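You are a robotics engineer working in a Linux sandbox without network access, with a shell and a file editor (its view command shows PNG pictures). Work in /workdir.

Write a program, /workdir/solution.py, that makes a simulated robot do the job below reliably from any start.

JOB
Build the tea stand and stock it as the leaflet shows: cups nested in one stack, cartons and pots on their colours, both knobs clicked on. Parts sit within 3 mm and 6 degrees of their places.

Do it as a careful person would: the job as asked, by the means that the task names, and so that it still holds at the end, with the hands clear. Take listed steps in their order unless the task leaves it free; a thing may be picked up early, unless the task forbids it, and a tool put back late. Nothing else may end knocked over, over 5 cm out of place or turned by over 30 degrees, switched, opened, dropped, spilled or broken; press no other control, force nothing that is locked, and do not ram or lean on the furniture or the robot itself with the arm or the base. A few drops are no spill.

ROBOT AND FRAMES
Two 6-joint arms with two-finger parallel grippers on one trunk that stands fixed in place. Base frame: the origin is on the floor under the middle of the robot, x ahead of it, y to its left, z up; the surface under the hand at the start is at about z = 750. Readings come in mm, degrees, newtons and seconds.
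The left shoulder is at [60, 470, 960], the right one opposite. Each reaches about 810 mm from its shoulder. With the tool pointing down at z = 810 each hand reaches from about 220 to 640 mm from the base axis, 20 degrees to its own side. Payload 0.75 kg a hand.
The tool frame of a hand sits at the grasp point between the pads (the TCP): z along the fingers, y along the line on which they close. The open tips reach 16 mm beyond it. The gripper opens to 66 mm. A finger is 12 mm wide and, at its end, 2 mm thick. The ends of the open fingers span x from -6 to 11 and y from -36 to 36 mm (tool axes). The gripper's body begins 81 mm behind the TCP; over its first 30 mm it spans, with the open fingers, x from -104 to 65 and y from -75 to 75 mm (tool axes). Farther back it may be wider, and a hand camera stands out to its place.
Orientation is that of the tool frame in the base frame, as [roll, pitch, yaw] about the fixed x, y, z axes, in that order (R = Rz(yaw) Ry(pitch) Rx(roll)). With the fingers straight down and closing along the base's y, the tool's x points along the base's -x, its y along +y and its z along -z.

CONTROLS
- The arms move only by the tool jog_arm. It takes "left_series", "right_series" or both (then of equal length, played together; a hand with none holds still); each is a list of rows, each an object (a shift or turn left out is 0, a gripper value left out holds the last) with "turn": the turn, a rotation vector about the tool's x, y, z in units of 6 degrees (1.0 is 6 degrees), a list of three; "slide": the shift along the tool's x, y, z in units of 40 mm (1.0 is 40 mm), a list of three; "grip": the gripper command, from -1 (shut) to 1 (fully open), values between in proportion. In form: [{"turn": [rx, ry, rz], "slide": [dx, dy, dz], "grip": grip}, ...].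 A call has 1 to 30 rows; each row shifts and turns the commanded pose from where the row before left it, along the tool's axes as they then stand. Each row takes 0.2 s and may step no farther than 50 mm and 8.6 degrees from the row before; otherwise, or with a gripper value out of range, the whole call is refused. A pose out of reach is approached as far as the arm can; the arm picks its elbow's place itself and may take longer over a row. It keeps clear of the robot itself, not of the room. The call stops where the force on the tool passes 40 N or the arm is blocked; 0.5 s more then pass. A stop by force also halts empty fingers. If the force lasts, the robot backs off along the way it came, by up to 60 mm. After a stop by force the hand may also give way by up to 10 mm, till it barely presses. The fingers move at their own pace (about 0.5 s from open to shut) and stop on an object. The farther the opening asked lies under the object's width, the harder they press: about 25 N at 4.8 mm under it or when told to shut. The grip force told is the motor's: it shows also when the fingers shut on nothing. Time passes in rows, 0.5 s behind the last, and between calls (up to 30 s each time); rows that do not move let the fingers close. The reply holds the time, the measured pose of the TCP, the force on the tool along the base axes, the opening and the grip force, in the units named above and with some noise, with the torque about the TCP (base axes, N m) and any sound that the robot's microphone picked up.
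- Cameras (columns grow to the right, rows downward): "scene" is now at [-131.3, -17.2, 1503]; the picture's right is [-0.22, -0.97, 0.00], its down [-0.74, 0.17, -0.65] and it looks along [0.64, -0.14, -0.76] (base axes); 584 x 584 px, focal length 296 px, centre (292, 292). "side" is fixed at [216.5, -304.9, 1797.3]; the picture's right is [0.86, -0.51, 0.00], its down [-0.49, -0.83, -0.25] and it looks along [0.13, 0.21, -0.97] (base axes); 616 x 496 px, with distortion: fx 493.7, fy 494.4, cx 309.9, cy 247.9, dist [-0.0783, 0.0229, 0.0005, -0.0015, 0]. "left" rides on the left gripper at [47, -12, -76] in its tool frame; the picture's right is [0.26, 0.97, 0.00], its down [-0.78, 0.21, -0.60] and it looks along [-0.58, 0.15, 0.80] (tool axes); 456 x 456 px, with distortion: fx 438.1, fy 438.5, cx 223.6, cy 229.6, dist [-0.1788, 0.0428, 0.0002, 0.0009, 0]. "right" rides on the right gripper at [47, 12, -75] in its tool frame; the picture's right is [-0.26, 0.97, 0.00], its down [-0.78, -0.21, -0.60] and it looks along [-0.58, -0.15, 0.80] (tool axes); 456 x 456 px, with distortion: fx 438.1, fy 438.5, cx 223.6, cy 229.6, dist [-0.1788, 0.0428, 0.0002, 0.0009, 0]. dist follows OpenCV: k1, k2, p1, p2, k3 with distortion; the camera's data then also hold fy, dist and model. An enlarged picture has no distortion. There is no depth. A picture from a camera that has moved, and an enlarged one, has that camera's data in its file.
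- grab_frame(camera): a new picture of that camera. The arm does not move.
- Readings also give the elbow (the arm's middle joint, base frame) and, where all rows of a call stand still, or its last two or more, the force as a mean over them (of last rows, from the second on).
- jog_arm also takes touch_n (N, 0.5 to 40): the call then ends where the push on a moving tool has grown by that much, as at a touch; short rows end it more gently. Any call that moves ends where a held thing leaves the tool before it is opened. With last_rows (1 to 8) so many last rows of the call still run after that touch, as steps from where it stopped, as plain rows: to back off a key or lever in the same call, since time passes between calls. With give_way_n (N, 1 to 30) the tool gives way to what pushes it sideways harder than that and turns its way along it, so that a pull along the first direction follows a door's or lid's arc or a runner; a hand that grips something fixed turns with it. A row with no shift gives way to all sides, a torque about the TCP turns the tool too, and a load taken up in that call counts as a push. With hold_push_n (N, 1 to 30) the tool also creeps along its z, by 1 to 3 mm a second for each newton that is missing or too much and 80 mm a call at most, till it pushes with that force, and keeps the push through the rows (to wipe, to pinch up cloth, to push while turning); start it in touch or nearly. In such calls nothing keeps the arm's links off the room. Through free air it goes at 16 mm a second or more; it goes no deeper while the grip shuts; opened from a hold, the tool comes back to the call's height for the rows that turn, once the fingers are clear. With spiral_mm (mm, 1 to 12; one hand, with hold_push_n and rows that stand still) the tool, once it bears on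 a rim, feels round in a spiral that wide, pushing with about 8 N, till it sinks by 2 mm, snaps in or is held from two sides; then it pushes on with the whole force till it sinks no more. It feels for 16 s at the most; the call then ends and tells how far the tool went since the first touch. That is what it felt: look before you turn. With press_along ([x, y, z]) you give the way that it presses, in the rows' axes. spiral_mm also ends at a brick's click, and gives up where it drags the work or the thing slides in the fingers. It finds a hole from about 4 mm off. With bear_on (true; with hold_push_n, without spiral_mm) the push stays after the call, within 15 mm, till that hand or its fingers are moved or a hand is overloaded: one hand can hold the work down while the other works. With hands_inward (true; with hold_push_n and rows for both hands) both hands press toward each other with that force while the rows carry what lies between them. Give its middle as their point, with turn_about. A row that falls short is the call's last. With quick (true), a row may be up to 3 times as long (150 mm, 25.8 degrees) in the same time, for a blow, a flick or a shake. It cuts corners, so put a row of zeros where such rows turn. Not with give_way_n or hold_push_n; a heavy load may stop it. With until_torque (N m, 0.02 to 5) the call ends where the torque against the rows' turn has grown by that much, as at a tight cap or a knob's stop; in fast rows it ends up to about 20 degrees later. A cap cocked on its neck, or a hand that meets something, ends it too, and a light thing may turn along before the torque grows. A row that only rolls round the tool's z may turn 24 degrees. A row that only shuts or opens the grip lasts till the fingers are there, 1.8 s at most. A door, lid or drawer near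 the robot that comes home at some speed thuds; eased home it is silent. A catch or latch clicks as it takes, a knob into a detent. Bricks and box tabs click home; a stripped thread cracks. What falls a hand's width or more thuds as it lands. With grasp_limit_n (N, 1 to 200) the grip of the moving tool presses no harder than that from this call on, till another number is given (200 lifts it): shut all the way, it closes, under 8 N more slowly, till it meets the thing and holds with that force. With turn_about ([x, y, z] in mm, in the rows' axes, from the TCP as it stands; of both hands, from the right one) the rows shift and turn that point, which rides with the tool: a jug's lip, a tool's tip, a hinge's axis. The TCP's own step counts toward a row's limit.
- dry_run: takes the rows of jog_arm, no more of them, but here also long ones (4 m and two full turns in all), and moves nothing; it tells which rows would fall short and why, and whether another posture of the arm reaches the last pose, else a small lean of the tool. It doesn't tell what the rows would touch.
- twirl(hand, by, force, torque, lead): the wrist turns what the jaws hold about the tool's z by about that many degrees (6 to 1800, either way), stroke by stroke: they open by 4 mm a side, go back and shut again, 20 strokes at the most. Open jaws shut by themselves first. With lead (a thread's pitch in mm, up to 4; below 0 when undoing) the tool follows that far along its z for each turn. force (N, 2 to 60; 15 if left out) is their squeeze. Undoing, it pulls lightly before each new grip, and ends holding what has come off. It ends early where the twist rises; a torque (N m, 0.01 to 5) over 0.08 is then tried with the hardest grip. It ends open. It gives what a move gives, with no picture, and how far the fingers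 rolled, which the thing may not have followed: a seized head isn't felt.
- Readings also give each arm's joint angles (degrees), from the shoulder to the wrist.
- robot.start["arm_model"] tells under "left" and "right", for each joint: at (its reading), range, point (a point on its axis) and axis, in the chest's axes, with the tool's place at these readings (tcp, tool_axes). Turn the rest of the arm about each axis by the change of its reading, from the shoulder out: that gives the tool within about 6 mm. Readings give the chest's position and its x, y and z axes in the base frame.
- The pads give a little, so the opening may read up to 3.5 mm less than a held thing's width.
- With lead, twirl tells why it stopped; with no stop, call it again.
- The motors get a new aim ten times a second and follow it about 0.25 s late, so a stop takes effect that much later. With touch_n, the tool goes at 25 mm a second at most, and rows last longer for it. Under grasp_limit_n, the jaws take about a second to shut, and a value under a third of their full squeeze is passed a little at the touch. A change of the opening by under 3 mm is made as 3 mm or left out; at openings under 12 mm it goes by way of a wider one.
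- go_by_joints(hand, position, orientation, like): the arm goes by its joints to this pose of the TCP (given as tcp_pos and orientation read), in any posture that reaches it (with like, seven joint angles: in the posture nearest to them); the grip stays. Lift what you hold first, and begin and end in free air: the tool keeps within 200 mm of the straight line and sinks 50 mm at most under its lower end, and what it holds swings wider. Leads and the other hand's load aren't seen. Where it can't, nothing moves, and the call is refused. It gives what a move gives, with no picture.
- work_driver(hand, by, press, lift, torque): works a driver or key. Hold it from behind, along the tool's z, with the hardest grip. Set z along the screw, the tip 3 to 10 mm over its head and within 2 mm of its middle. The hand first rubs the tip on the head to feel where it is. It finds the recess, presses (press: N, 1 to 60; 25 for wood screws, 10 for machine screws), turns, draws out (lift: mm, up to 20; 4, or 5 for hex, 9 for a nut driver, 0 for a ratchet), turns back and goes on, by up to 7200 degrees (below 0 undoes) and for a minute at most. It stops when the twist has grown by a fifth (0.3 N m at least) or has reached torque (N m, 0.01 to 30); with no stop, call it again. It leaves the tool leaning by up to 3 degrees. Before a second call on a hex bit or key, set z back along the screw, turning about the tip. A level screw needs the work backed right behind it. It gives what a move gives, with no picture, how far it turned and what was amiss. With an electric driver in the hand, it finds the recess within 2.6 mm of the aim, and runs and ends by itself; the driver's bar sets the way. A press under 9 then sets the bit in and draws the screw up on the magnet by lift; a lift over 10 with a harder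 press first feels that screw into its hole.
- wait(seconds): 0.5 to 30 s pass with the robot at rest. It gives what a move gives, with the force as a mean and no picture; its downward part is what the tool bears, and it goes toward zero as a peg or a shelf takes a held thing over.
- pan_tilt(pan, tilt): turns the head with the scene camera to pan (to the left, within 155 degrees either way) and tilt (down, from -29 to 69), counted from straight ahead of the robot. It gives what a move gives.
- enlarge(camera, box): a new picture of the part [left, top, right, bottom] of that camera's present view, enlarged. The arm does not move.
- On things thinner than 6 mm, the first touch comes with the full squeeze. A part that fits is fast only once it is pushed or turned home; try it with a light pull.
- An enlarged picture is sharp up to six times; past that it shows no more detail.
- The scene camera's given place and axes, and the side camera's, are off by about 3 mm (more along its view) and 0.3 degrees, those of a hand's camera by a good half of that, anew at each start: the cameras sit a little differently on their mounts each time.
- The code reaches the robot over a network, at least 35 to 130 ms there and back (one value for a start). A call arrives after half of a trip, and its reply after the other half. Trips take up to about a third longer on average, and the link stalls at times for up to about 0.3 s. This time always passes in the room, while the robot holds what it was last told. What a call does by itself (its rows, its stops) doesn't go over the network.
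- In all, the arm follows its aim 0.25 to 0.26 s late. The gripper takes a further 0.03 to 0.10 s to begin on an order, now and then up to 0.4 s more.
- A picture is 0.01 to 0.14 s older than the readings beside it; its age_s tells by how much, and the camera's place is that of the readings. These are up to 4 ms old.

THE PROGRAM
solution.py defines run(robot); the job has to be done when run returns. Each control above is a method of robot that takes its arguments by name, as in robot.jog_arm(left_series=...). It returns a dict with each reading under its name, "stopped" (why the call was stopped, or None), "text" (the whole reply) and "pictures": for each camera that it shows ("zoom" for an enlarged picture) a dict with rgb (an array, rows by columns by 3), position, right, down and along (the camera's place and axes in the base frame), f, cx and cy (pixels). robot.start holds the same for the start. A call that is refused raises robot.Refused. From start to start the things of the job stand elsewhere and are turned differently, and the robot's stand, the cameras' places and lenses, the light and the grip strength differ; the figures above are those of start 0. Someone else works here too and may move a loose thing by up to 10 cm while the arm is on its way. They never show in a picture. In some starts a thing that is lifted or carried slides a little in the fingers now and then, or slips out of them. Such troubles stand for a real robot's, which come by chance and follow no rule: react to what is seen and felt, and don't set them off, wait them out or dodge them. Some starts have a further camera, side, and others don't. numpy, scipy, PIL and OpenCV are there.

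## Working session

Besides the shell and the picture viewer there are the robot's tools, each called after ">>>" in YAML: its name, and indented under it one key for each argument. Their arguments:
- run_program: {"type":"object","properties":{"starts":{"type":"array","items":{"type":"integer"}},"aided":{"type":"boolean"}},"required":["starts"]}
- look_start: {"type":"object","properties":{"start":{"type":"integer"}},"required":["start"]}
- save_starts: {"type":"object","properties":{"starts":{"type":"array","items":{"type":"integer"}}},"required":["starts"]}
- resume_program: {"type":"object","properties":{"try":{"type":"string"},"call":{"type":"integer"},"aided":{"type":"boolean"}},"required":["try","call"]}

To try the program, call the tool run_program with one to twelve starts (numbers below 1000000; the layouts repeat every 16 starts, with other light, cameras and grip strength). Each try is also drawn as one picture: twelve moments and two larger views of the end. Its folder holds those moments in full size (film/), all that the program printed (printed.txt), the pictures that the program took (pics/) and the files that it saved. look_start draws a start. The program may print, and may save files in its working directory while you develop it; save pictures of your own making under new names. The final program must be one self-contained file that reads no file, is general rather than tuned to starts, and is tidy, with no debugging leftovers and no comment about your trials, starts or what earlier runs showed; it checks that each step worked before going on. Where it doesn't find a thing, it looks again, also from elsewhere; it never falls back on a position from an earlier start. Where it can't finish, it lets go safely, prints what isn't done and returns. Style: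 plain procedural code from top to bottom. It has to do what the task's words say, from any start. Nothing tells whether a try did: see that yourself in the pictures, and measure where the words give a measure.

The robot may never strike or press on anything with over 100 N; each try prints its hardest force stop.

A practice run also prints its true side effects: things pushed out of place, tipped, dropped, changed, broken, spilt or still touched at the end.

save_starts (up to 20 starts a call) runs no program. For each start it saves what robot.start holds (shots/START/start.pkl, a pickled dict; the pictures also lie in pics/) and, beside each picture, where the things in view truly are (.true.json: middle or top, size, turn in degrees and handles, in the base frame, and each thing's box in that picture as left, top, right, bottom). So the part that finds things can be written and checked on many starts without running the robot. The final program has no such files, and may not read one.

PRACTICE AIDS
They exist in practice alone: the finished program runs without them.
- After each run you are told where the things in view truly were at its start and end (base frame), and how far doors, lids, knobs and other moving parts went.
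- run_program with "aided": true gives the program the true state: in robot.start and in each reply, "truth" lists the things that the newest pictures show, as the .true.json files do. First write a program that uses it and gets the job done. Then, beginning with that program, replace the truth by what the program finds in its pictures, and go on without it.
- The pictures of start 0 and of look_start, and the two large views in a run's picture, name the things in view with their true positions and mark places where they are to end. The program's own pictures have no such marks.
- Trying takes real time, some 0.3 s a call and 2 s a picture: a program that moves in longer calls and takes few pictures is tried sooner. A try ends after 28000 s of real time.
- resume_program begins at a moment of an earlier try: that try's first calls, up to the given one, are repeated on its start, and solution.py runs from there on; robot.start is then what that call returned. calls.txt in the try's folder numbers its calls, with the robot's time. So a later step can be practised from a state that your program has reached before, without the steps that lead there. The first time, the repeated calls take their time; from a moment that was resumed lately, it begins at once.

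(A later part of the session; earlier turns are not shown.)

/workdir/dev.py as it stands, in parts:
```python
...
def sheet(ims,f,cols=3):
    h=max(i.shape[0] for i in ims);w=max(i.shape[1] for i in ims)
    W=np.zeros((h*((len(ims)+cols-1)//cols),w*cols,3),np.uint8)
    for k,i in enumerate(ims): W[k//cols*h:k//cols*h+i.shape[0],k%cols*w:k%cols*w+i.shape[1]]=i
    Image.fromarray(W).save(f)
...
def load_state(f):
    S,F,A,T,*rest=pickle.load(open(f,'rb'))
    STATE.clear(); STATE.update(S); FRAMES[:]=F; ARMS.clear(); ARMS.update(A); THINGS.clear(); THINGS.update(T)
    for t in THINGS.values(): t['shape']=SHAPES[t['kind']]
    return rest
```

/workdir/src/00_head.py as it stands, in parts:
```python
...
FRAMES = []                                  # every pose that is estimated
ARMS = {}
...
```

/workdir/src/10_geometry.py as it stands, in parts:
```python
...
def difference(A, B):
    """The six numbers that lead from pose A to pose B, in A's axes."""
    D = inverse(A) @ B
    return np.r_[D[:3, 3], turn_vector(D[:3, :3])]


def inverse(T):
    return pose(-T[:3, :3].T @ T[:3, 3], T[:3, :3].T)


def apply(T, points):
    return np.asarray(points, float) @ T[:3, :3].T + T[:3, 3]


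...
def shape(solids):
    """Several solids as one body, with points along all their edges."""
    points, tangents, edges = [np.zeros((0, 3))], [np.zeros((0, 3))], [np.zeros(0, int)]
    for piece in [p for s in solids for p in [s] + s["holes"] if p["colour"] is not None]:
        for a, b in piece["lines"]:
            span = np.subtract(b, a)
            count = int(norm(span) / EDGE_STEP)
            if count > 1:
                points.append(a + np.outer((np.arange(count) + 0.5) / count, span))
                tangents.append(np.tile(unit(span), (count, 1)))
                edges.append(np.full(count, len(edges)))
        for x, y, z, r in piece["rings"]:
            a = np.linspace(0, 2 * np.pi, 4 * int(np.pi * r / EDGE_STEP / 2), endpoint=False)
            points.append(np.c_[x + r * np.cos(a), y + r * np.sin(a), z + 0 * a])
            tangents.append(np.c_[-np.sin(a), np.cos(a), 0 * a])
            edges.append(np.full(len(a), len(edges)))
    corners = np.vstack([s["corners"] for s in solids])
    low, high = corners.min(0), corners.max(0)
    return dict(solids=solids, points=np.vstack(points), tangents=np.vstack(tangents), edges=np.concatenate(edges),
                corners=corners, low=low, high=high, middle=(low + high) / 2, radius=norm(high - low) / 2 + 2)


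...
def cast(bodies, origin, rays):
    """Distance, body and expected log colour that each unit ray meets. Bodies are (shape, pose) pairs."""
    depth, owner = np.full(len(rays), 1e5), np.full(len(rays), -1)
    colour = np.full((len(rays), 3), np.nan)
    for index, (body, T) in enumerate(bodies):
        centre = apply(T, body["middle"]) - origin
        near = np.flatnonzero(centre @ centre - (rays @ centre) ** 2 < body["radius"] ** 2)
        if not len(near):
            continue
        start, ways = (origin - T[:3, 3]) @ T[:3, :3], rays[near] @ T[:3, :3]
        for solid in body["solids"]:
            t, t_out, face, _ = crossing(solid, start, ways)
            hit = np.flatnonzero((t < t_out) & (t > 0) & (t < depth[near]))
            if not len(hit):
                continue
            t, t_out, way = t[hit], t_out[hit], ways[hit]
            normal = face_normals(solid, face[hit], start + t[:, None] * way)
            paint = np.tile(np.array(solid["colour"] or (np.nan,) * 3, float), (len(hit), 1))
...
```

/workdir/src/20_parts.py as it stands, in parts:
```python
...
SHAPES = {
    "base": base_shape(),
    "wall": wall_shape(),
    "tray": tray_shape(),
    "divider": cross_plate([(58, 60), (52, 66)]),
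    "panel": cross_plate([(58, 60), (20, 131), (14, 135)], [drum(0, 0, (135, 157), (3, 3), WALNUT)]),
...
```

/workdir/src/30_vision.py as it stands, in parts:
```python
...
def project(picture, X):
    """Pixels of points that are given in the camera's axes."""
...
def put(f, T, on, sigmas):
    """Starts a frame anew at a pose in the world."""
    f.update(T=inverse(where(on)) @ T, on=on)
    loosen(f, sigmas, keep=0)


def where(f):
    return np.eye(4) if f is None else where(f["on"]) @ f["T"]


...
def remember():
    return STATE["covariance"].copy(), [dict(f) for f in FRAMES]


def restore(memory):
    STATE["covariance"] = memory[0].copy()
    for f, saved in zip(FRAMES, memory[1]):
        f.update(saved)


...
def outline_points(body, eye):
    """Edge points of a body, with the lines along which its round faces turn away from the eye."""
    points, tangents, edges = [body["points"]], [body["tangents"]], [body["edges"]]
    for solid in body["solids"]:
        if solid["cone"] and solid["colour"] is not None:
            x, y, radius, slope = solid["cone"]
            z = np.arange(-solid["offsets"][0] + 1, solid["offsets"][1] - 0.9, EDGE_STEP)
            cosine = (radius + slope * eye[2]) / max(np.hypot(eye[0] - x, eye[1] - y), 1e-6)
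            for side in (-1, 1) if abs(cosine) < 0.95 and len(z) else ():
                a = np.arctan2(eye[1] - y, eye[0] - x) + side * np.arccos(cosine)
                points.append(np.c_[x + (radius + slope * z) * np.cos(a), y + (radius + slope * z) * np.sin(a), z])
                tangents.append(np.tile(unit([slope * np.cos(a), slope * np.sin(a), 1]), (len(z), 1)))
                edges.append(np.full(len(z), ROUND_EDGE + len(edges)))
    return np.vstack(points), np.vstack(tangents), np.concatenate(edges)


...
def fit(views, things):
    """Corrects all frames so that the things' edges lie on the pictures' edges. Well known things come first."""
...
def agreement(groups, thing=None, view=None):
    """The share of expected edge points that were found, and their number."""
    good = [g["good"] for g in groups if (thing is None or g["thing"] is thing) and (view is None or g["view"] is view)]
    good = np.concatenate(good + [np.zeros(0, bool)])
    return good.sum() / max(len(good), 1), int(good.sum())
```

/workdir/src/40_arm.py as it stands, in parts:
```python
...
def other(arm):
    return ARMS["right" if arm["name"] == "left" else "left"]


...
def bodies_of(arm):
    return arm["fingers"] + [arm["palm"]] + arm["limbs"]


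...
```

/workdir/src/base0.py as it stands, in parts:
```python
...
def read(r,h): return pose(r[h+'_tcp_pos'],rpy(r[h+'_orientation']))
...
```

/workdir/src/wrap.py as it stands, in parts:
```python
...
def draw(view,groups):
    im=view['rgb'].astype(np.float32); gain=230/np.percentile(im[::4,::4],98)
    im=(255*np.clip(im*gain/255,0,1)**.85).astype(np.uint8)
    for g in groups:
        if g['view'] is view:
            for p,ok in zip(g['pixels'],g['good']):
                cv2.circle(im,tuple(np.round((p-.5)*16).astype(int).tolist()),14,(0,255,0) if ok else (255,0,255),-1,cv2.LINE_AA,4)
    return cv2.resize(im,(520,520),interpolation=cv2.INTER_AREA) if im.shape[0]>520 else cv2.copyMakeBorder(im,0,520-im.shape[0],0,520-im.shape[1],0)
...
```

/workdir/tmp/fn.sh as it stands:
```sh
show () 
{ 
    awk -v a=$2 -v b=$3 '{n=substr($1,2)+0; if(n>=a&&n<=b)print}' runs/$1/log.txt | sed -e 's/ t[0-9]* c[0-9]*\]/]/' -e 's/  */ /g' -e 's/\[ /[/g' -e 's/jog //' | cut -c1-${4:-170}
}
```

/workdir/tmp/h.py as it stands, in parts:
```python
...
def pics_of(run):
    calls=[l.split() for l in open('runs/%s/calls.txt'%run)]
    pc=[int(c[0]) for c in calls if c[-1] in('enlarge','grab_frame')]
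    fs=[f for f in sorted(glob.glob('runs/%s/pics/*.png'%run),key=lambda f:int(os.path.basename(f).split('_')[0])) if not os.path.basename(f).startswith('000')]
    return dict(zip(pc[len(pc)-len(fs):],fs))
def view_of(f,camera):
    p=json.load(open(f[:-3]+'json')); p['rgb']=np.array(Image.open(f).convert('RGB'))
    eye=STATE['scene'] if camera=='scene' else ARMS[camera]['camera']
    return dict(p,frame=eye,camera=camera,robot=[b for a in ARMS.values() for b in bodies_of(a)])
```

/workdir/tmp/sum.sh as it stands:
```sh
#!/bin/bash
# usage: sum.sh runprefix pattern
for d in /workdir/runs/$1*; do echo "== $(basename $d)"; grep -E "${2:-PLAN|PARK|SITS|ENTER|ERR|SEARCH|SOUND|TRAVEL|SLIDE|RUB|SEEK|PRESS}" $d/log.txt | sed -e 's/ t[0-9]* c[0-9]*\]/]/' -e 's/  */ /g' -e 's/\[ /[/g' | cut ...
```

```bash
cd /workdir; tmp/sum.sh 032 "PLAN|SITS|ERR|SEARCH|SOUND|TRAVEL|SLIDE|SEEK|PRESS|FILL|SEAT" 150
```

```text
== 032_start0
[36] SEARCH missing []
[77] SEAT True
[84] PLAN wall near wall right cost 0.0 at [0. 0. 42.] w6 along [0.01 -0. -1. ]
[138] SEAT True
[144] SITS near wall True [-0.28 -0.58 -0.14 -0.76 -0.04 -0.01]
[144] FILL 0 wall True
[145] PLAN wall far wall right cost 0.1 at [0. 0. 42.] w6 along [0.01 -0. -1. ]
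[202] SEAT True
[208] SITS far wall True [0.41 -1.1 -0.01 -1.07 -0.03 0.02]
[208] FILL 1 wall True
[209] PLAN divider first divider right cost 2.0 at [16. 0. 57.] w6 along [-0.38 0. -0.92]
[280] SEAT True
[286] SITS first divider True [-0.69 -0.37 -0.13 0.29 0.33 -0.32]
[286] FILL 2 divider True
[287] PLAN divider second divider right cost 5.3 at [-45. 0. 57.] w6 along [0.26 -0.01 -0.97]
[370] SEAT True
[376] SITS second divider True [0.33 -0.27 -0.28 -0.39 0.03 -0.17]
[376] FILL 3 divider True
[377] PLAN green green carton right cost 1.6 at [0. 0. 69.] w56 along [-0.01 -0.5 -0.86]
[406] SEEK [-0.47 6.07 104.58 1.7 0.28 -0.27]
[444] SEAT True
[450] SITS green carton True [-0.32 -0.61 -0.32 0.09 -0.33 -0.04]
[450] FILL 4 green True
[451] PLAN red red carton right cost 0.9 at [0. 0. 69.] w56 along [0. 0.13 -0.99]
[480] SEEK [-0.32 0.82 108.45 0.65 0.15 -0.34]
[513] look 55 s0.91 l0.79 r0.78 corr 0.2 SLIDE [0.2 2.5 -0.1 1.7 -0.1 -0.1] 0.50[4, 44, 69] at [0.96 3.49 -0.33 1.54 -0.5 0.03] 
[513] SEEK [1.82 2.4 -1.08 0.43 -0.89 -0.25]
[513] SEAT True
[519] SITS red carton True [0.01 0.14 -0.18 -0.37 0.43 0.01]
[519] FILL 5 red True
[520] PLAN yellow yellow carton right cost 1.0 at [0. 0. 69.] w56 along [0.01 -0.01 -1. ]
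[550] SEEK [-0.04 1.11 107.19 -0.5 0.89 -0.59]
[588] SEAT True
[594] SITS yellow carton True [-0.96 -1.54 -0.07 -1.19 0.29 0.04]
[594] FILL 6 yellow True
[595] PLAN white white pot right cost 0.5 at [0. 0. 56.] w34 along [-0.09 0.09 -0.99]
[626] SEEK [0.64 3.06 106.01 0.88 0.73 -0.44]
[658] SEAT True
[664] SITS white pot True [0.09 0.55 0.29 -0.43 -0.18 0. ]
[664] FILL 7 white True
[665] PLAN black black pot right cost 0.3 at [0. 0. 56.] w34 along [-0.23 -0.13 -0.97]
[695] SEEK [-0.49 2.63 130.65 1.88 -0.61 -0.09]
[712] SEEK [-1.77 -0.52 14.66 -0.57 1.86 -0.06]
[729] SEEK [4.13 0.8 -1.28 -0.19 -2.19 0.15]
[729] SEAT True
[735] SITS black pot True [0.83 0.73 0.65 -0.67 -1.32 -0.01]
[735] FILL 8 black True
[736] PLAN cup cup 1 right cost 1.9 at [0. 0. 53.] w59 along [0.13 0.22 -0.97]
[764] SEEK [5.34 -3.63 42.83 -0.1 -2.26 -0.37]
[764] SEAT False
[764] ERR still held
== 032_start13
[35] SEARCH missing []
[66] look 14 s0.64 l0.89 r0.62 corr 0.8 SLIDE [0.3 2.1 1.4 10.1 -0.1 0. ] 0.38[64, 34, 69] at [2.65 4.06 31.47 10.93 -0.38 0.06] POOR [('rail', (0.38)
[66] SEEK [2.42 4.96 32.44 21.13 -0.4 -0.05]
[77] SEAT True
[84] PLAN wall near wall right cost 1.8 at [-68. 0. 42.] w6 along [0.01 0.61 -0.79]
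[133] SEAT True
[139] SITS near wall True [0.5 -0.45 0.01 -0.75 -0.02 -0.11]
[139] FILL 0 wall True
[140] PLAN wall far wall right cost 0.3 at [0. 0. 42.] w6 along [0.01 0.38 -0.92]
[194] SEAT True
[200] SITS far wall True [0.09 -0.61 -0.01 -0.56 -0.03 0.05]
[200] FILL 1 wall True
[201] PLAN divider first divider right cost 4.4 at [-16. 0. 57.] w6 along [0.71 -0.01 -0.71]
[231] SEEK [0.87 1.32 76.88 -1.05 -0.01 0.68]
[237] SEEK [-1.2 -2.24 55.26 -0.67 0.16 -0.18]
[251] SEEK [-0.87 1.11 31.27 0.15 -0.83 1.17]
[275] SEAT True
[281] SITS first divider True [-0.18 -0.65 0.08 0.05 0.22 -0.48]
[281] FILL 2 divider True
[282] PLAN divider second divider right cost 4.2 at [-32. 0. 57.] w6 along [0.5 -0.01 -0.87]
[355] SEAT True
[361] SITS second divider True [0.49 -0.56 -0.22 -0.33 -0.26 -0. ]
[361] FILL 3 divider True
[362] PLAN green green carton right cost 4.4 at [14. 0. 63.] w22 along [0.01 -0.26 -0.97] RELAY [450. -0. -5.]
[403] SEAT True
[409] PLAN green green carton right cost 2.1 at [0. -4. 69.] w56 along [0.01 0.7 -0.71]
[434] SEEK [-0.39 2.29 99.45 -0.27 0.07 -0.13]
[471] SEAT True
[477] SITS green carton True [1.03 -0.36 -0.1 -0.71 0.27 -0.01]
[477] FILL 4 green True
[478] PLAN red red carton right cost 1.4 at [0. 0. 69.] w56 along [0. 0.6 -0.8]
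[507] SEEK [-0.35 -1.99 111.01 -0.16 -0.83 -0.21]
[545] SEAT True
[551] SITS red carton True [0.81 0.25 -0.06 0.57 -0.26 -0.02]
[551] FILL 5 red True
[552] PLAN yellow yellow carton right cost 3.0 at [0. -4. 73.] w56 along [-0.48 -0.12 -0.87]
[617] SEAT True
[623] SITS yellow carton True [0.82 -0.44 -0.32 0.02 -0.17 -0.07]
[623] FILL 6 yellow True
[624] PLAN white white pot right cost 0.7 at [0. 0. 56.] w34 along [0.1 0.37 -0.93]
[691] SEAT True
[697] SITS white pot True [0.94 -0.73 0.18 -0.33 -0.08 0. ]
[697] FILL 7 white True
[698] PLAN black black pot right cost 0.3 at [0. 0. 56.] w34 along [0.13 0.22 -0.97]
[744] SEEK [-3.39 -2.37 13.72 -2.21 0.6 0.1 ]
[768] SEEK [5.13 -0.56 1.21 -1.72 -3.7 -0.02]
[773] look 85 s0.40 l0.52 r0.74 corr 0.7 SLIDE [-3.6 0.6 -1.1 0.5 3.1 0. ] 0.77[24, 23, 69] at [2.39 0.71 126.61 -0.77 -0.28 -0.18] POOR [('base', (0.
[793] SEEK [0.51 0.81 16.24 0.57 -0.59 0.17]
[820] SEEK [2.49 1.16 0.12 -0.49 -1.8 -0.08]
[820] look 89 s0.82 l0.79 r0.67 corr 0.4 SLIDE [-2.4 1.1 0.3 0.7 1.5 0.1] 0.61[6, 0, 71] at [2.14 -0.08 0.29 0.23 -0.38 1.17] base [0.5 -1.4 -0.1 -0.1
[820] SEAT True
[826] SITS black pot True [1.01 -0.44 0.76 -0.9 1.31 -0. ]
[826] FILL 8 black True
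[827] PLAN cup cup 5 left cost 0.9 at [0. 0. 53.] w59 along [0.37 -0.1 -0.92]
[861] look 94 s0.80 r0.80 l0.43 corr 1.4 SLIDE [1.4 -0.3 2.2 -0.2 -0.1 -0. ] 0.19[7, 23, 13] at [3.16 -0.44 44.28 -0.94 -0.14 0.17] POOR [('cup 5', (0
[861] SEEK [11.25 -2.77 43.16 -2.4 -4.45 -0.34]
[861] SEAT False
[861] ERR still held
== 032_start14
[34] SEARCH missing []
[62] look 14 s0.84 l0.94 r0.92 corr 0.6 SLIDE [-0.6 -0.9 -0. -7.3 0.8 0. ] 0.96[167, 123, 123] at [3.06 1.17 35.29 -6.72 0.18 0.01] 
[72] SEAT True
[79] PLAN wall near wall right cost 0.1 at [0. 0. 42.] w6 along [0.01 0.26 -0.97]
[137] SEAT True
[143] SITS near wall True [0.12 -0.9 -0.06 -0.97 -0.04 0.01]
[143] FILL 0 wall True
[144] PLAN wall far wall right cost 0.2 at [0. 0. 42.] w6 along [0.01 -0.13 -0.99]
[198] SEAT True
[204] SITS far wall True [0.49 -0.69 -0.06 -0.58 -0.09 0.05]
[204] FILL 1 wall True
[205] PLAN divider first divider right cost 2.0 at [-16. 0. 57.] w6 along [0.38 -0.01 -0.92]
[236] SEEK [2.13 0.46 81.71 -0.4 -0.64 0.39]
[277] SEAT True
[283] SITS first divider True [0.47 -0.64 -0.13 -0.37 0.23 -0.44]
[283] FILL 2 divider True
[284] PLAN divider second divider right cost 5.1 at [-32. 0. 57.] w6 along [0.5 -0.01 -0.87]
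[355] SEAT True
[361] SITS second divider True [0.65 -0.6 -0.13 -0.47 0.08 -0.09]
[361] FILL 3 divider True
[362] PLAN green green carton right cost 1.2 at [-0. 0. 69.] w56 along [0. 0.25 -0.97]
[402] SEEK [0.84 0.45 17.06 0.2 0.03 -0.42]
[419] SEAT True
[425] SITS green carton True [0.29 -0.05 -0.09 -0.39 0.25 -0.22]
[425] FILL 4 green True
[426] PLAN red red carton right cost 0.8 at [0. 0. 69.] w56 along [0.13 0.03 -0.99]
[471] SEEK [0.74 -0.17 15.89 0.76 -1.14 -0.56]
[491] SEEK [-0.19 -3.39 8. -0.34 -1.02 -0.45]
[491] look 57 s0.90 l0.80 r0.80 corr 0.3 SLIDE [-0.9 2.8 0.1 1.9 0. 0.1] 0.56[4, 41, 93] at [-1.19 -0.95 8. 1.56 -0.94 -0.32] 
[496] SEEK [-1.11 -7.75 15.58 -1.87 -0.5 -0.08]
[496] look 59 s0.90 l0.79 r0.90 corr 0.4 SLIDE [0.9 2.4 -1.3 1. -0.1 0.1] 0.62[6, 15, 123] at [0.18 -5.2 14.36 -0.85 -0.63 0.06] 
[516] SEAT True
[522] SITS red carton True [-1.44 -1. -0.13 -0.31 0.19 -0.01]
[522] FILL 5 red True
[523] PLAN yellow yellow carton right cost 1.9 at [-0. 0. 69.] w56 along [-0. -0.26 -0.96]
[571] SEEK [1.07 0.98 17.14 0.54 -0.89 -0.25]
[620] SEAT True
[626] SITS yellow carton True [-0.66 -0.39 -0.25 -0.3 0.18 0.22]
[626] FILL 6 yellow True
[627] PLAN white white pot right cost 0.5 at [0. 0. 56.] w34 along [0.01 -0.01 -1. ]
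[692] SEAT True
[698] SITS white pot True [1.25 -0.45 0.23 0.18 -0.34 -0. ]
[698] FILL 7 white True
[699] PLAN black black pot right cost 0.3 at [0. 0. 56.] w34 along [0.26 -0.01 -0.97]
[746] SEEK [2.67 0.73 15.38 -0.55 -3.46 -0.01]
[746] look 81 s0.89 l0.85 r0.63 corr 0.3 SLIDE [-3.1 -0.2 0.4 -0.1 2.7 -0. ] 0.51[7, 6, 54] at [-0.08 0.7 15.44 -0.69 -0.79 -0.01] 
[762] SEEK [-6.59 -1.9 -3.84 -0.99 7.34 -0.07]
[762] look 83 s0.89 l0.86 r0.51 corr 0.1 SLIDE [-2.4 -0.2 2.5 -0.2 2.7 0. ] 0.34[1, 0, 36] at [-8.6 -1.85 -1.06 -1.18 9.98 -0.03] POOR [('black pot', 
[762] SEAT False
[768] SITS black pot True [-0.14 0.07 0.54 -0.69 0.53 -0.02]
[768] FILL 8 black True
[769] PLAN cup cup 5 left cost 0.8 at [0. 0. 53.] w59 along [0.33 -0.19 -0.92]
[804] look 88 s0.87 r0.87 l0.00 corr 0.3 SLIDE [2.5 -0.1 0.5 0. -1.5 -0. ] 0.56[14, 31, 0] at [5.62 -0.35 46.19 -0.2 -2.1 -0.25] 
[804] SEEK [9.15 -1.26 40.14 -1.15 -1.66 -0.36]
[804] SEAT False
[804] ERR still held
== 032_start6
[33] SEARCH missing []
[74] SEAT True
[81] PLAN wall far wall right cost 0.4 at [-22. 0. 42.] w6 along [0.01 0.38 -0.92]
[136] SEAT True
[142] SITS far wall True [-0.15 -0.54 0.02 -0.59 0.01 -0.05]
[142] FILL 0 wall True
[143] PLAN wall near wall left cost 1.0 at [-68. 0. 42.] w6 along [0.01 -0.13 -0.99]
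[202] SEAT True
[208] SITS near wall True [-0.13 0.66 0.17 0.59 0.03 0. ]
[208] FILL 1 wall True
[209] PLAN divider first divider right cost 1.9 at [-16. 0. 57.] w6 along [0.5 -0.01 -0.87]
[243] SEEK [0.58 0.39 72.8 -0.7 0.51 -0.26]
[276] SEEK [-2.63 -1.18 32.98 -0.08 0.18 0. ]
[294] SEAT True
[300] SITS first divider True [0.6 -0.35 -0.11 -0.33 0.15 -0.06]
[300] FILL 2 divider True
[301] PLAN divider second divider right cost 3.4 at [-45. 0. 57.] w6 along [0.38 -0.01 -0.92]
[371] SEAT True
[377] SITS second divider True [0.35 -0.84 -0.26 -0.68 0.18 0.36]
[377] FILL 3 divider True
[378] PLAN green green carton right cost 1.2 at [0. 0. 69.] w56 along [-0.38 0.01 -0.92]
[440] SEAT True
[446] SITS green carton True [-0.21 -0.08 -0.22 0.5 -0.2 -0.19]
[446] FILL 4 green True
[447] PLAN red red carton right cost 1.0 at [0. 0. 69.] w56 along [-0.01 -0.39 -0.92]
[490] SEEK [0.17 -0.01 16.93 0.15 0.66 0.37]
[510] SEEK [0.37 2.05 6.94 0.8 1.1 0.16]
[515] SEEK [3.2 8.81 16.12 2.09 0.39 0.11]
[539] SEEK [1.88 -1.27 16.5 1.6 0.46 1.29]
[555] SEEK [-0.5 0.54 0.26 1.38 0.43 -0.44]
[555] SEAT True
[561] SITS red carton True [0.13 -0.3 0.05 0.43 -0.45 -0.95]
[561] FILL 5 red True
[562] PLAN yellow yellow carton right cost 1.2 at [-0. 4. 69.] w56 along [0.04 0.25 -0.97]
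[592] SEEK [0.99 2.59 100.34 -0.22 1.32 0.83]
[609] SEEK [-0.12 1.52 17.64 1.63 -1.08 -0.36]
[630] SEAT True
[636] SITS yellow carton True [-0.67 -1.13 -0.2 -0.4 0.15 -0.39]
[636] FILL 6 yellow True
[637] PLAN white white pot right cost 0.5 at [0. 0. 56.] w34 along [0. -0.01 -1. ]
[667] SEEK [1.86 -1.99 90.98 1.06 0.05 -0.45]
[694] SEAT True
[700] SITS white pot True [1.09 0.12 0.44 0.23 -0.54 0. ]
[700] FILL 7 white True
[701] PLAN black black pot right cost 0.3 at [0. 0. 56.] w34 along [0.07 0.25 -0.97]
[749] SEEK [3.24 -0.06 17.17 -0.68 -3.03 -0. ]
[768] SEEK [-0.24 0.34 7.12 -0.58 -3.53 -0.06]
[773] look 91 s0.88 l0.87 r0.82 corr 0.4 SLIDE [-4.7 0.5 1.7 0.2 3.2 -0. ] 0.64[29, 18, 47] at [-5.77 1.34 127.99 0.21 0.67 0.57] 
[773] SEEK [-6.63 2.02 128.94 0.34 2.25 0.65]
[790] SEEK [2.75 -0.58 19.81 -0.98 -4.02 -0.17]
[807] look 95 s0.86 l0.85 r0.58 corr 0.3 SLIDE [3.3 -0.3 -0.5 -0.3 -2.3 -0. ] 0.54[3, 0, 64] at [4.24 -0.44 4.33 -1.14 -5.71 0.06] 
[807] SEEK [2.59 -0. 1.25 -0.27 -3.57 0.27]
[807] SEAT True
[813] PLAN black black pot right cost 0.9 at [0. 0. 56.] w34 along [-0.21 0.19 -0.96]
[831] PLAN black None
[861] SEARCH missing []
[861] PLAN black black pot right cost 2.4 at [0. 0. 63.] w34 along [0.07 0.11 -0.99]
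[878] PLAN black None
[908] SEARCH missing []
[908] PLAN black None
[936] SEARCH missing []
[936] FILL 8 black False
```

```bash
cd /workdir; . tmp/fn.sh; show 032_start0 736 770 200; ls runs/032_start0/v*.jpg | tail -6; cat dev.py; cat tmp/h.py; cat tmp/t_slide.py
```

```text
[736] CHECKPOINT 09
[736] PLAN cup cup 1 right cost 1.9 at [0. 0. 53.] w59 along [0.13 0.22 -0.97]
[738] r 1 d [-3.1 -0.5 22.5] mv [-2.6 -0. 20.1] off [-2.8 -0.1 -12.8] w 66.0 F [0 0 -4] 
[739] r 19 d [-111.7 311.4 -16.4] mv [-111.3 310.5 -2.1] off [-1. -3.4 -1.1] w 66.0 F [-10 -15 -2] 
[740] r 2 d [-0.3 -0.4 -60. ] mv [2.5 4.4 -51.7] off [2. 1.1 7.1] w 66.0 F [1 1 4] 
[743] look 81 s0.95 l0.80 r0.91 corr 0.4 
[744] r 1 d [-0.9 -0.9 -14.4] mv [-0.6 -1.2 -16.6] off [2.3 0.6 4.8] w 66.0 F [0 0 3] 
[745] r 1 d [-0.4 0.2 -7. ] mv [-0.8 0.5 -8.1] off [1.9 0.9 3.7] w 66.0 F [1 2 2] 
[746] r 1 d [0. -0.4 -3.3] mv [-0.4 -0.5 -3.7] off [1.5 0.8 3.3] w 66.0 F [0 1 3] 
[747] r 1 d [0.2 0.2 -3. ] mv [-0. 0.2 -2.7] off [1.2 0.8 3.6] w 66.0 F [0 1 4] 
[748] r 1 d [0.2 -0.1 -1.3] mv [-0.2 -0.7 -2.9] off [0.9 0.2 2. ] w 66.0 F [1 4 3] 
[751] look 82 s0.95 l0.78 r0.79 corr 0.2 
[752] r 1 d [0.1 0. -9.2] mv [0.7 0.8 -7.6] off [1.5 1. 3.6] w 66.0 F [0 0 3] 
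[753] r 1 d [-0.3 -0.4 -5.3] mv [-0.3 -0.3 -5.5] off [1.5 1.1 3.5] w 66.0 F [1 2 3] 
[754] r 1 d [0. -0. -3.] mv [-0.2 -0.3 -3. ] off [1.3 0.8 3.5] w 66.0 F [1 2 3] 
[755] r 1 d [0.1 0.2 -3. ] mv [0.5 0.2 -3.1] off [1.6 0.9 3.4] w 66.0 F [1 2 3] 
[757] r 1 d [1.6 2.6 33.4] mv [-1.5 -3.4 14.3] off [-1.3 -6. -19. ] w 51.4 F [2 4 -4] 
[758] r 1 d [-0.1 -0.4 10.7] mv [-0.2 -0.4 9.6] off [-1.4 -5.9 -20.1] w 51.4 F [0 0 -5] 
[758] PICK cup 1 True 51.4
[759] r 3 d [-0.9 -5.3 70.8] mv [-0.7 -2.1 72.1] off [-1.3 -2.2 -18.6] w 51.4 F [0 1 -4] [23.96 150.81 78.66 0.13 3.96 -0.25]
[760] r 7 d [113.2 -102.3 0.7] mv [117.2 -103.1 7.9] off [1.8 -1.6 -10.7] w 51.4 F [14 14 0] [-1.46 -2.42 86.22 0.45 1.51 -0.23]
[761] r 2 d [-0.5 -0.3 -60. ] mv [1.4 1. -44.6] off [3.7 -0.4 4.6] w 51.4 F [0 1 3] [1.89 -3.54 41.63 -0.09 -0.31 -0.27]
[764] look 83 s0.86 l0.68 r0.58 corr 0.7 slip [-0.6 -0.1 0.2 -0. 1.7 -0. ] 0.18[15, 11, 21] at [1.44 -3.96 41.14 -0.14 1.34 -0.29] POOR [('cup 1', (0.18), 262)]
[764] SEEK [5.34 -3.63 42.83 -0.1 -2.26 -0.37]
[764] look 84 s0.86 l0.72 r0.60 corr 0.7 slip [0. -0. 0.7 -0. -0. -0. ] 0.30[13, 40, 24] at [5.5 -3.94 42.93 -0.17 -2.29 -0.4 ] POOR [('cup 1', (0.3), 253)]
[764] SEAT False
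[764] ERR still held
[765] CHECKPOINT 99
runs/032_start0/v079.jpg
runs/032_start0/v080.jpg
runs/032_start0/v081.jpg
runs/032_start0/v082.jpg
runs/032_start0/v083.jpg
runs/032_start0/v084.jpg
import glob,pickle,time,sys,os
for _f in sorted(glob.glob('/workdir/src/[0-9]*.py')):
    exec(compile(open(_f).read(),_f,'exec'))
from PIL import Image
np.set_printoptions(precision=2,suppress=True,linewidth=170)
def draw(view,groups,s=1.5,gain=None):
    im=view['rgb'].astype(float); gain=gain or 230/np.percentile(im,98)
    im=cv2.resize((255*np.clip(im*gain/255,0,1)**.85).astype(np.uint8),None,fx=s,fy=s,interpolation=cv2.INTER_CUBIC)
    for g in groups:
        if g['view'] is view:
            for p,ok in zip(g['pixels'],g.get('good',np.ones(len(g['pixels']),bool))):
                cv2.circle(im,tuple(np.round((p*s-.5)*16).astype(int).tolist()),18,(0,255,0) if ok else (255,0,255),-1,cv2.LINE_AA,4)
    return im
def sheet(ims,f,cols=3):
    h=max(i.shape[0] for i in ims);w=max(i.shape[1] for i in ims)
    W=np.zeros((h*((len(ims)+cols-1)//cols),w*cols,3),np.uint8)
    for k,i in enumerate(ims): W[k//cols*h:k//cols*h+i.shape[0],k%cols*w:k%cols*w+i.shape[1]]=i
    Image.fromarray(W).save(f)
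def edge_report(G,shp,minn=6,thr=0.12):
    "per-edge triangulated offsets in the shape's frame"
    acc={}
    for g in G:
        if g['thing']['shape'] is not shp: continue
        _,J=locate(g,[g['thing']]); Jn=np.einsum('ni,nij->nj',g['across'],J)[:,:3]
        for j,p,e,m,ok in zip(Jn,g['points'],g['edges'],g['miss'],g['good']):
            acc.setdefault(e if e<500 else (500,int(p[2]//12)),[]).append((j,p,m,ok))
    for e,l in sorted(acc.items(),key=lambda a:str(a[0])):
        if len(l)<minn: continue
        J=np.array([a[0] for a in l]);p=np.array([a[1] for a in l]);m=np.array([a[2] for a in l]);ok=np.mean([a[3] for a in l])
        if isinstance(e,tuple):
            r=unit(p*[1,1,0]); print('  sil z',e[1]*12+6,len(l),'dr',np.median(m/(J*r).sum(1)).round(2)); continue
        allp=shp['points'][shp['edges']==e]; t=shp['tangents'][shp['edges']==e]; c=allp.mean(0)
        ring=abs(t.mean(0)).max()<.5
        A=np.c_[(J*unit((p-c)*[1,1,0])).sum(1),J[:,2],J[:,0],J[:,1]] if ring else J
        x=np.zeros(A.shape[1])
        for _ in range(8):
            w=1/(1+((m-A@x)/.6)**2)**2; H=(A.T*w)@A+np.eye(len(x))*(np.array([1,1,8,8]) if ring else 1.5); x=np.linalg.solve(H,A.T@(w*m))
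        if abs(x).max()>thr: print('  ring' if ring else '  line',c.round(1),norm(allp[0]-c).round(1) if ring else t[0].round(1),len(l),round(ok,2),x)
def plot(series,f,w=1300,h=150):
    "series: list of (title, x, [y...])"
    ims=[]
    for title,x,ys in series:
        im=np.full((h,w,3),255,np.uint8); x=np.array(x,float); lo=min(np.min(y) for y in ys); hi=max(np.max(y) for y in ys)+1e-9
        for y,c in zip(ys,[(0,0,0),(220,0,0),(0,140,0),(0,0,220),(200,120,0),(160,0,160)]):
            p=np.c_[10+(x-x.min())/(np.ptp(x)+1e-9)*(w-20),h-6-(np.array(y)-lo)/(hi-lo)*(h-24)]
            cv2.polylines(im,[np.round(p*16).astype(np.int32)],False,c,1,cv2.LINE_AA,4)
        cv2.putText(im,'%s  y %.2f..%.2f  x %.0f..%.0f'%(title,lo,hi,x.min(),x.max()),(4,13),0,.45,(0,0,0),1,cv2.LINE_AA); im[-1]=128; ims.append(im)
    Image.fromarray(np.vstack(ims)).save(f)
def load_state(f):
    S,F,A,T,*rest=pickle.load(open(f,'rb'))
    STATE.clear(); STATE.update(S); FRAMES[:]=F; ARMS.clear(); ARMS.update(A); THINGS.clear(); THINGS.update(T)
    for t in THINGS.values(): t['shape']=SHAPES[t['kind']]
    return rest
exec(open('/workdir/dev.py').read())
import json
def pics_of(run):
    calls=[l.split() for l in open('runs/%s/calls.txt'%run)]
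    pc=[int(c[0]) for c in calls if c[-1] in('enlarge','grab_frame')]
    fs=[f for f in sorted(glob.glob('runs/%s/pics/*.png'%run),key=lambda f:int(os.path.basename(f).split('_')[0])) if not os.path.basename(f).startswith('000')]
    return dict(zip(pc[len(pc)-len(fs):],fs))
def view_of(f,camera):
    p=json.load(open(f[:-3]+'json')); p['rgb']=np.array(Image.open(f).convert('RGB'))
    eye=STATE['scene'] if camera=='scene' else ARMS[camera]['camera']
    return dict(p,frame=eye,camera=camera,robot=[b for a in ARMS.values() for b in bodies_of(a)])
exec(open('tmp/h.py').read())
ims=[]
for run in sys.argv[1:]:
    n=load_state('runs/%s/cp_99.pkl'%run)[0]; P=pics_of(run); arm=[a for a in ARMS.values() if a['held']][0]; th=arm['held']
    V=[view_of(P[n-3+k],c) for k,c in enumerate(('scene',other(arm)['name'],arm['name']))]
    t0=time.time(); seek_in_grip(arm,V); G=observe(V)
    print(run,round(time.time()-t0,1),agreement(G,th),[agreement(G,th,v) for v in V],'tool in thing: planned',apply(arm['grasp']['T'],PAD),'now',apply(inverse(where(th))@where(arm['tool']),PAD),difference(arm['grasp']['T'],inverse(where(th))@where(arm['tool'])))
    ims+=[cv2.resize(draw(v,G,1),(520,520)) for v in V]
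sheet(ims,'tmp/a.png')
```

```bash
cd /workdir; python -c "
import cv2,numpy as np
ims=[cv2.imread('runs/032_start0/v%03d.jpg'%k) for k in (82,83)]
cv2.imwrite('tmp/a.png',np.vstack(ims))"
```

```text
(no output)
```

View /workdir/tmp/a.png

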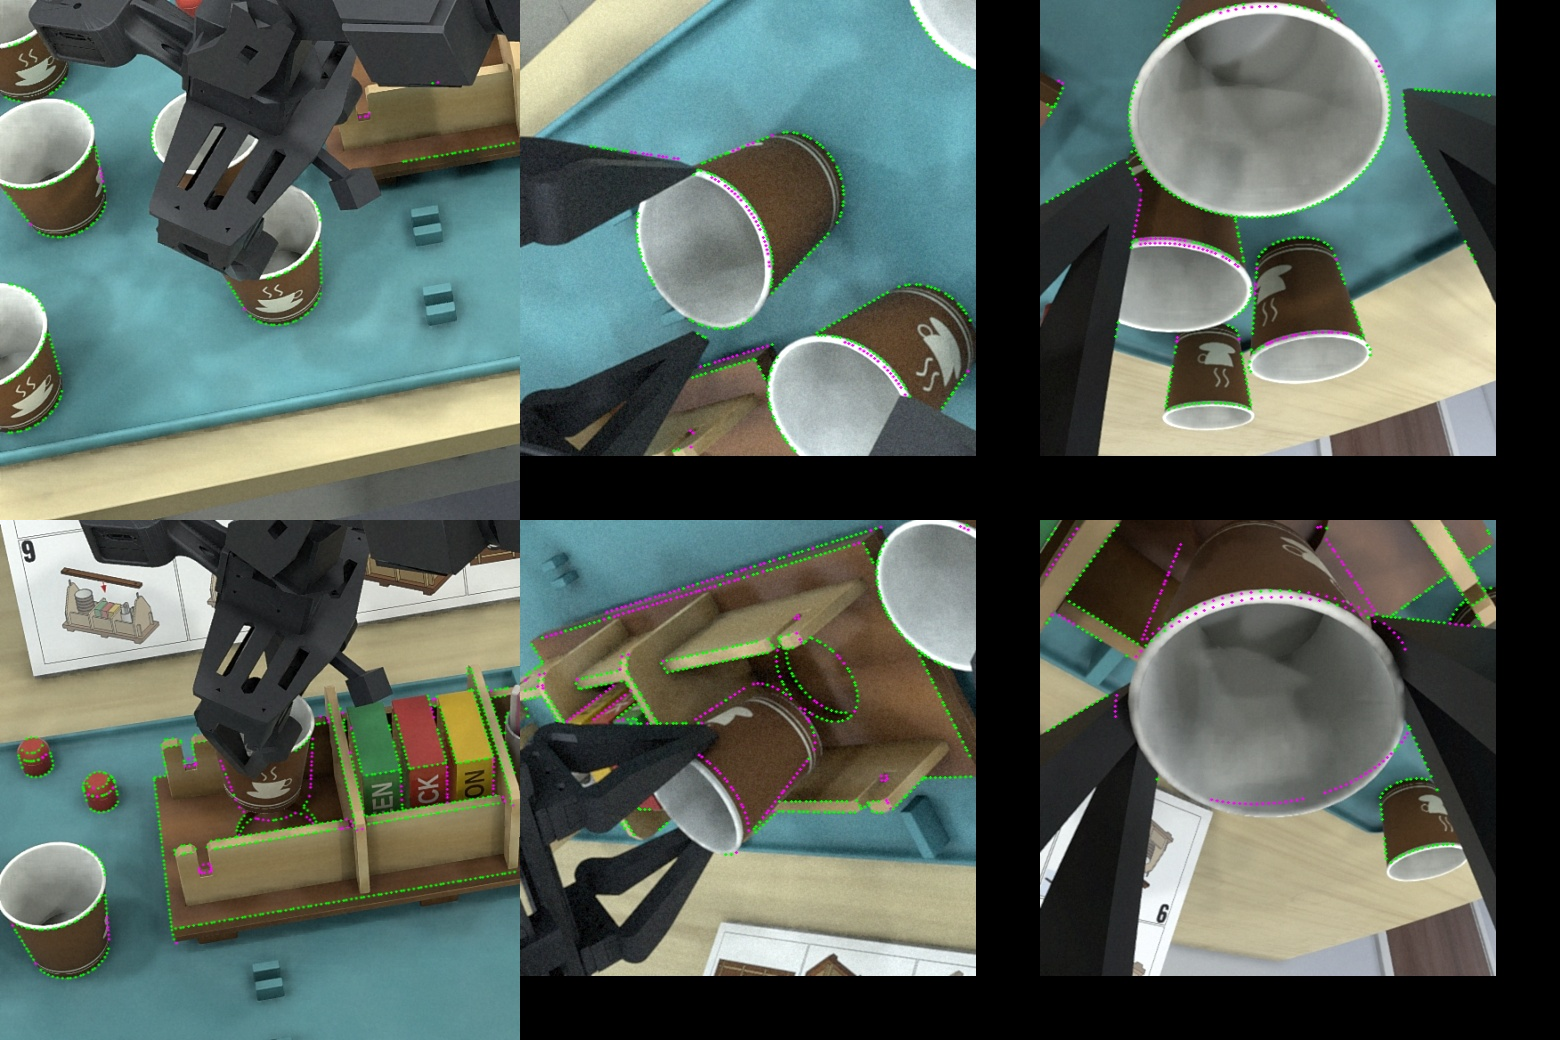

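```bash
cd /workdir; export OMP_NUM_THREADS=1 OPENBLAS_NUM_THREADS=1; cat > tmp/t_cup.py <<'E'
exec(open('tmp/h.py').read())
ims=[]
for run in ('032_start0','032_start13'):
    n=load_state('runs/%s/cp_99.pkl'%run)[0]; P=pics_of(run); arm=[a for a in ARMS.values() if a['held']][0]; th=arm['held']
    V=[view_of(P[n-3+k],c) for k,c in enumerate(('scene',other(arm)['name'],arm['name']))]
    for v in V:
        X=apply(inverse(where(v['frame']))@where(th),th['shape']['corners']); p=project(v,X); c=(p.min(0)+p.max(0))/2; h=np.ptp(p,axis=0).max()*.6
        M=np.array([[260/h,0,260-c[0]*260/h],[0,260/h,260-c[1]*260/h]])
        ims.append(cv2.warpAffine(draw(v,[],1),M,(520,520),flags=cv2.INTER_CUBIC))
    print(run,arm['opening'])
sheet(ims,'tmp/a.png')
E
python tmp/t_cup.py
```

```text
032_start0 51.4
032_start13 49.2
```

View /workdir/tmp/a.png

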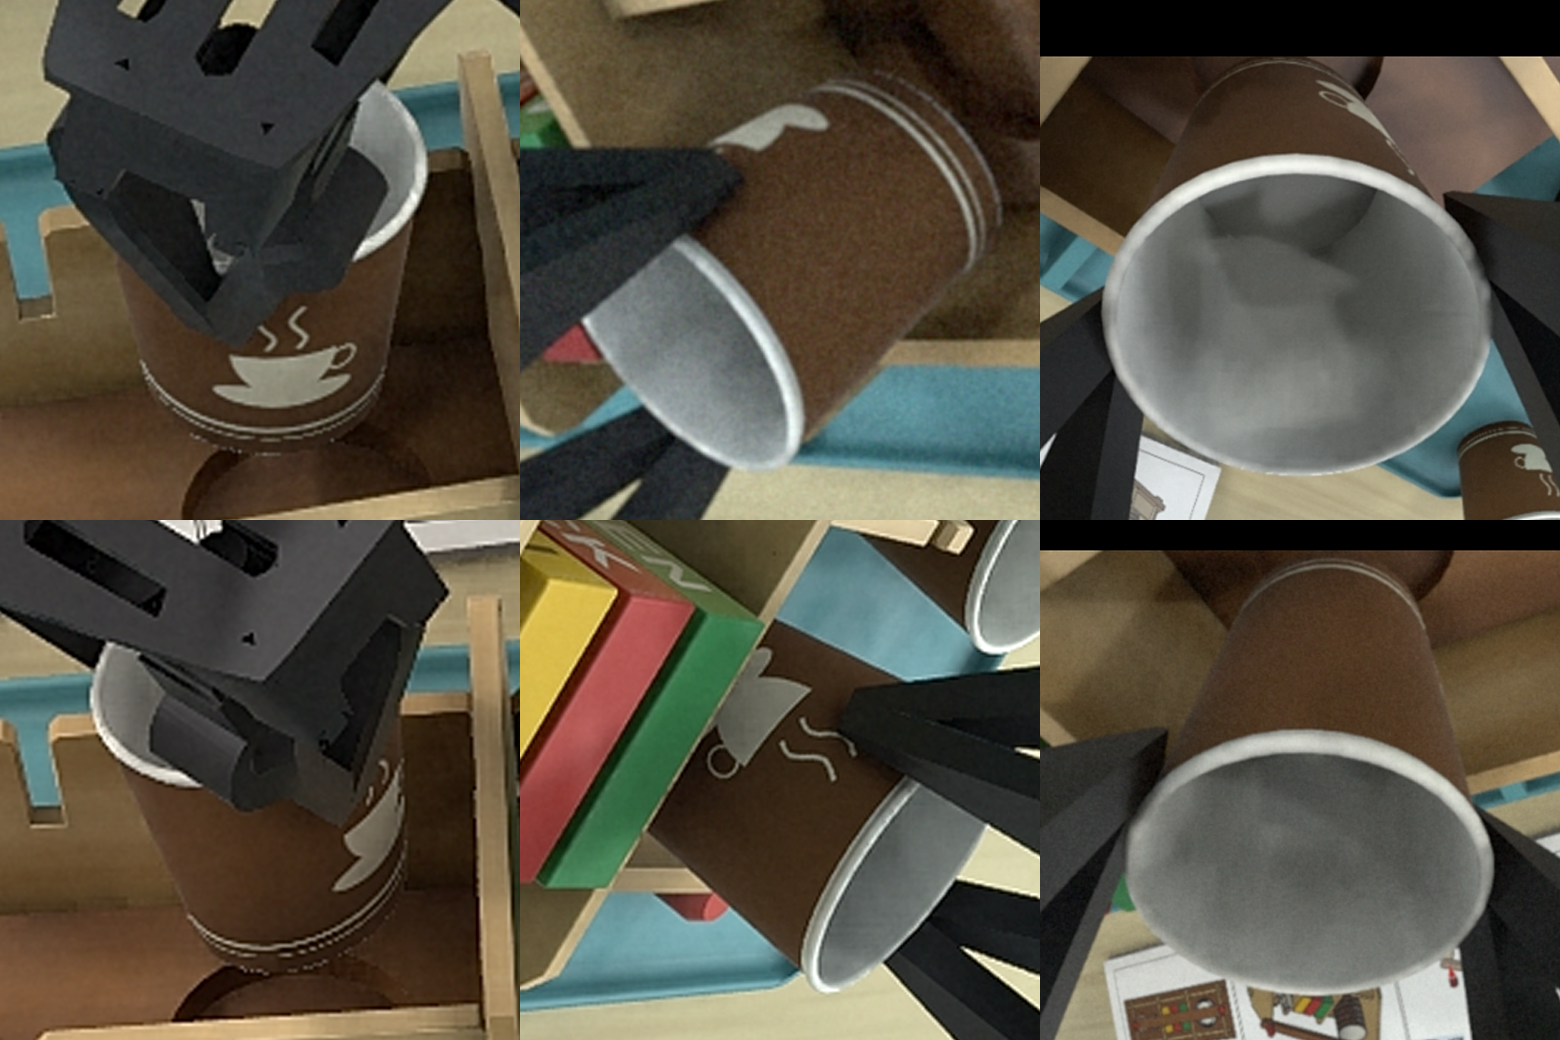

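```bash
cd /workdir; export OMP_NUM_THREADS=1 OPENBLAS_NUM_THREADS=1; python - <<'E'
import re
def sub(f,a,b,n=1):
    s=open(f).read(); assert s.count(a)>=1,(f,a); open(f,'w').write(s.replace(a,b) if n==0 else s.replace(a,b,n))
sub('src/10_geometry.py',"corners=corners, low=low, high=high, middle=(low + high) / 2, radius=norm(high - low) / 2 + 2)","corners=corners, low=low, high=high, middle=(low + high) / 2, radius=norm(high - low) / 2 + 2, stretch=np.ones(3))")
sub('src/10_geometry.py',"start, ways = (origin - T[:3, 3]) @ T[:3, :3], rays[near] @ T[:3, :3]","start, ways = (v @ T[:3, :3] / body[\"stretch\"] for v in (origin - T[:3, 3], rays[near]))")
sub('src/30_vision.py',"""    points, tangents, edges = [body["points"]], [body["tangents"]], [body["edges"]]
""","""    points, tangents, edges = [body["points"]], [body["tangents"]], [body["edges"]]
    eye = eye / body["stretch"]
""")
sub('src/30_vision.py',"    return np.vstack(points), np.vstack(tangents), np.concatenate(edges)","    return np.vstack(points) * body[\"stretch\"], np.vstack(tangents) * body[\"stretch\"], np.concatenate(edges)")
E
cat >> dev.py <<'E'
_ls=load_state
def load_state(f):
    r=_ls(f)
    for fr in FRAMES+[b for a in ARMS.values() for b in bodies_of(a)]:
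        if 'shape' in fr: fr['shape'].setdefault('stretch',np.ones(3))
    return r
E
cat > tmp/t_cup.py <<'E'
exec(open('tmp/h.py').read())
ims=[]
for run in ('032_start0','032_start13','032_start14'):
    n=load_state('runs/%s/cp_99.pkl'%run)[0]; P=pics_of(run); arm=[a for a in ARMS.values() if a['held']][0]; th=arm['held']
    V=[view_of(P[n-3+k],c) for k,c in enumerate(('scene',other(arm)['name'],arm['name']))]
    T0=where(arm['tool'])@inverse(arm['grasp']['held']); put(arm['grip'],where(arm['tool']),arm['tool'],(1.5,.5,1.5,1,3,.5)); put(th,T0,arm['grip'],np.full(6,.05))
    mem=remember(); res=[]
    for sy in (0.84,0.87,0.90,0.93):
      row=[]
      for sx in (1.0,1.03,1.06,1.09):
        restore(mem); th['shape']=dict(SHAPES['cup'],stretch=np.array([sx,sy,1]))
        G=fit(V,[th]); a=agreement(G,th); row.append(round(a[0],2)); res.append((a[0],sx,sy,remember(),G,[dict(g) for g in G]))
      print(run,arm['opening'],sy,np.array(row))
    b=max(res,key=lambda r:r[0]); restore(b[3]); print(b[:3],difference(T0,where(th)))
    for v in V:
        X=apply(inverse(where(v['frame']))@where(th),th['shape']['corners']); p=project(v,X); c=(p.min(0)+p.max(0))/2; h=np.ptp(p,axis=0).max()*.6
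        M=np.array([[260/h/2,0,260-c[0]*260/h],[0,260/h/2,260-c[1]*260/h]])
        ims.append(cv2.warpAffine(draw(v,b[5],2),M,(520,520),flags=cv2.INTER_CUBIC))
sheet(ims[:6],'tmp/a.png')
E
python tmp/t_cup.py
```

```text
032_start0 51.4 0.84 [0.21 0.19 0.18 0.18]
032_start0 51.4 0.87 [0.23 0.17 0.22 0.19]
032_start0 51.4 0.9 [0.24 0.39 0.39 0.38]
032_start0 51.4 0.93 [0.23 0.3  0.23 0.4 ]
(np.float64(0.4010152284263959), 1.09, 0.93) [ 5.13  0.75  4.29  0.76 -6.47  0.11]
032_start13 49.2 0.84 [0.28 0.24 0.2  0.24]
032_start13 49.2 0.87 [0.35 0.35 0.29 0.2 ]
032_start13 49.2 0.9 [0.24 0.3  0.16 0.17]
032_start13 49.2 0.93 [0.29 0.17 0.15 0.15]
(np.float64(0.3497942386831276), 1.0, 0.87) [ 8.32  1.96  2.84  1.35 -3.77  0.29]
032_start14 51.4 0.84 [0.36 0.42 0.4  0.33]
032_start14 51.4 0.87 [0.48 0.47 0.49 0.34]
032_start14 51.4 0.9 [0.52 0.41 0.39 0.42]
032_start14 51.4 0.93 [0.43 0.44 0.41 0.41]
(np.float64(0.5162790697674419), 1.0, 0.9) [ 6.56 -1.47  3.34 -1.06 -5.42 -0.34]
```

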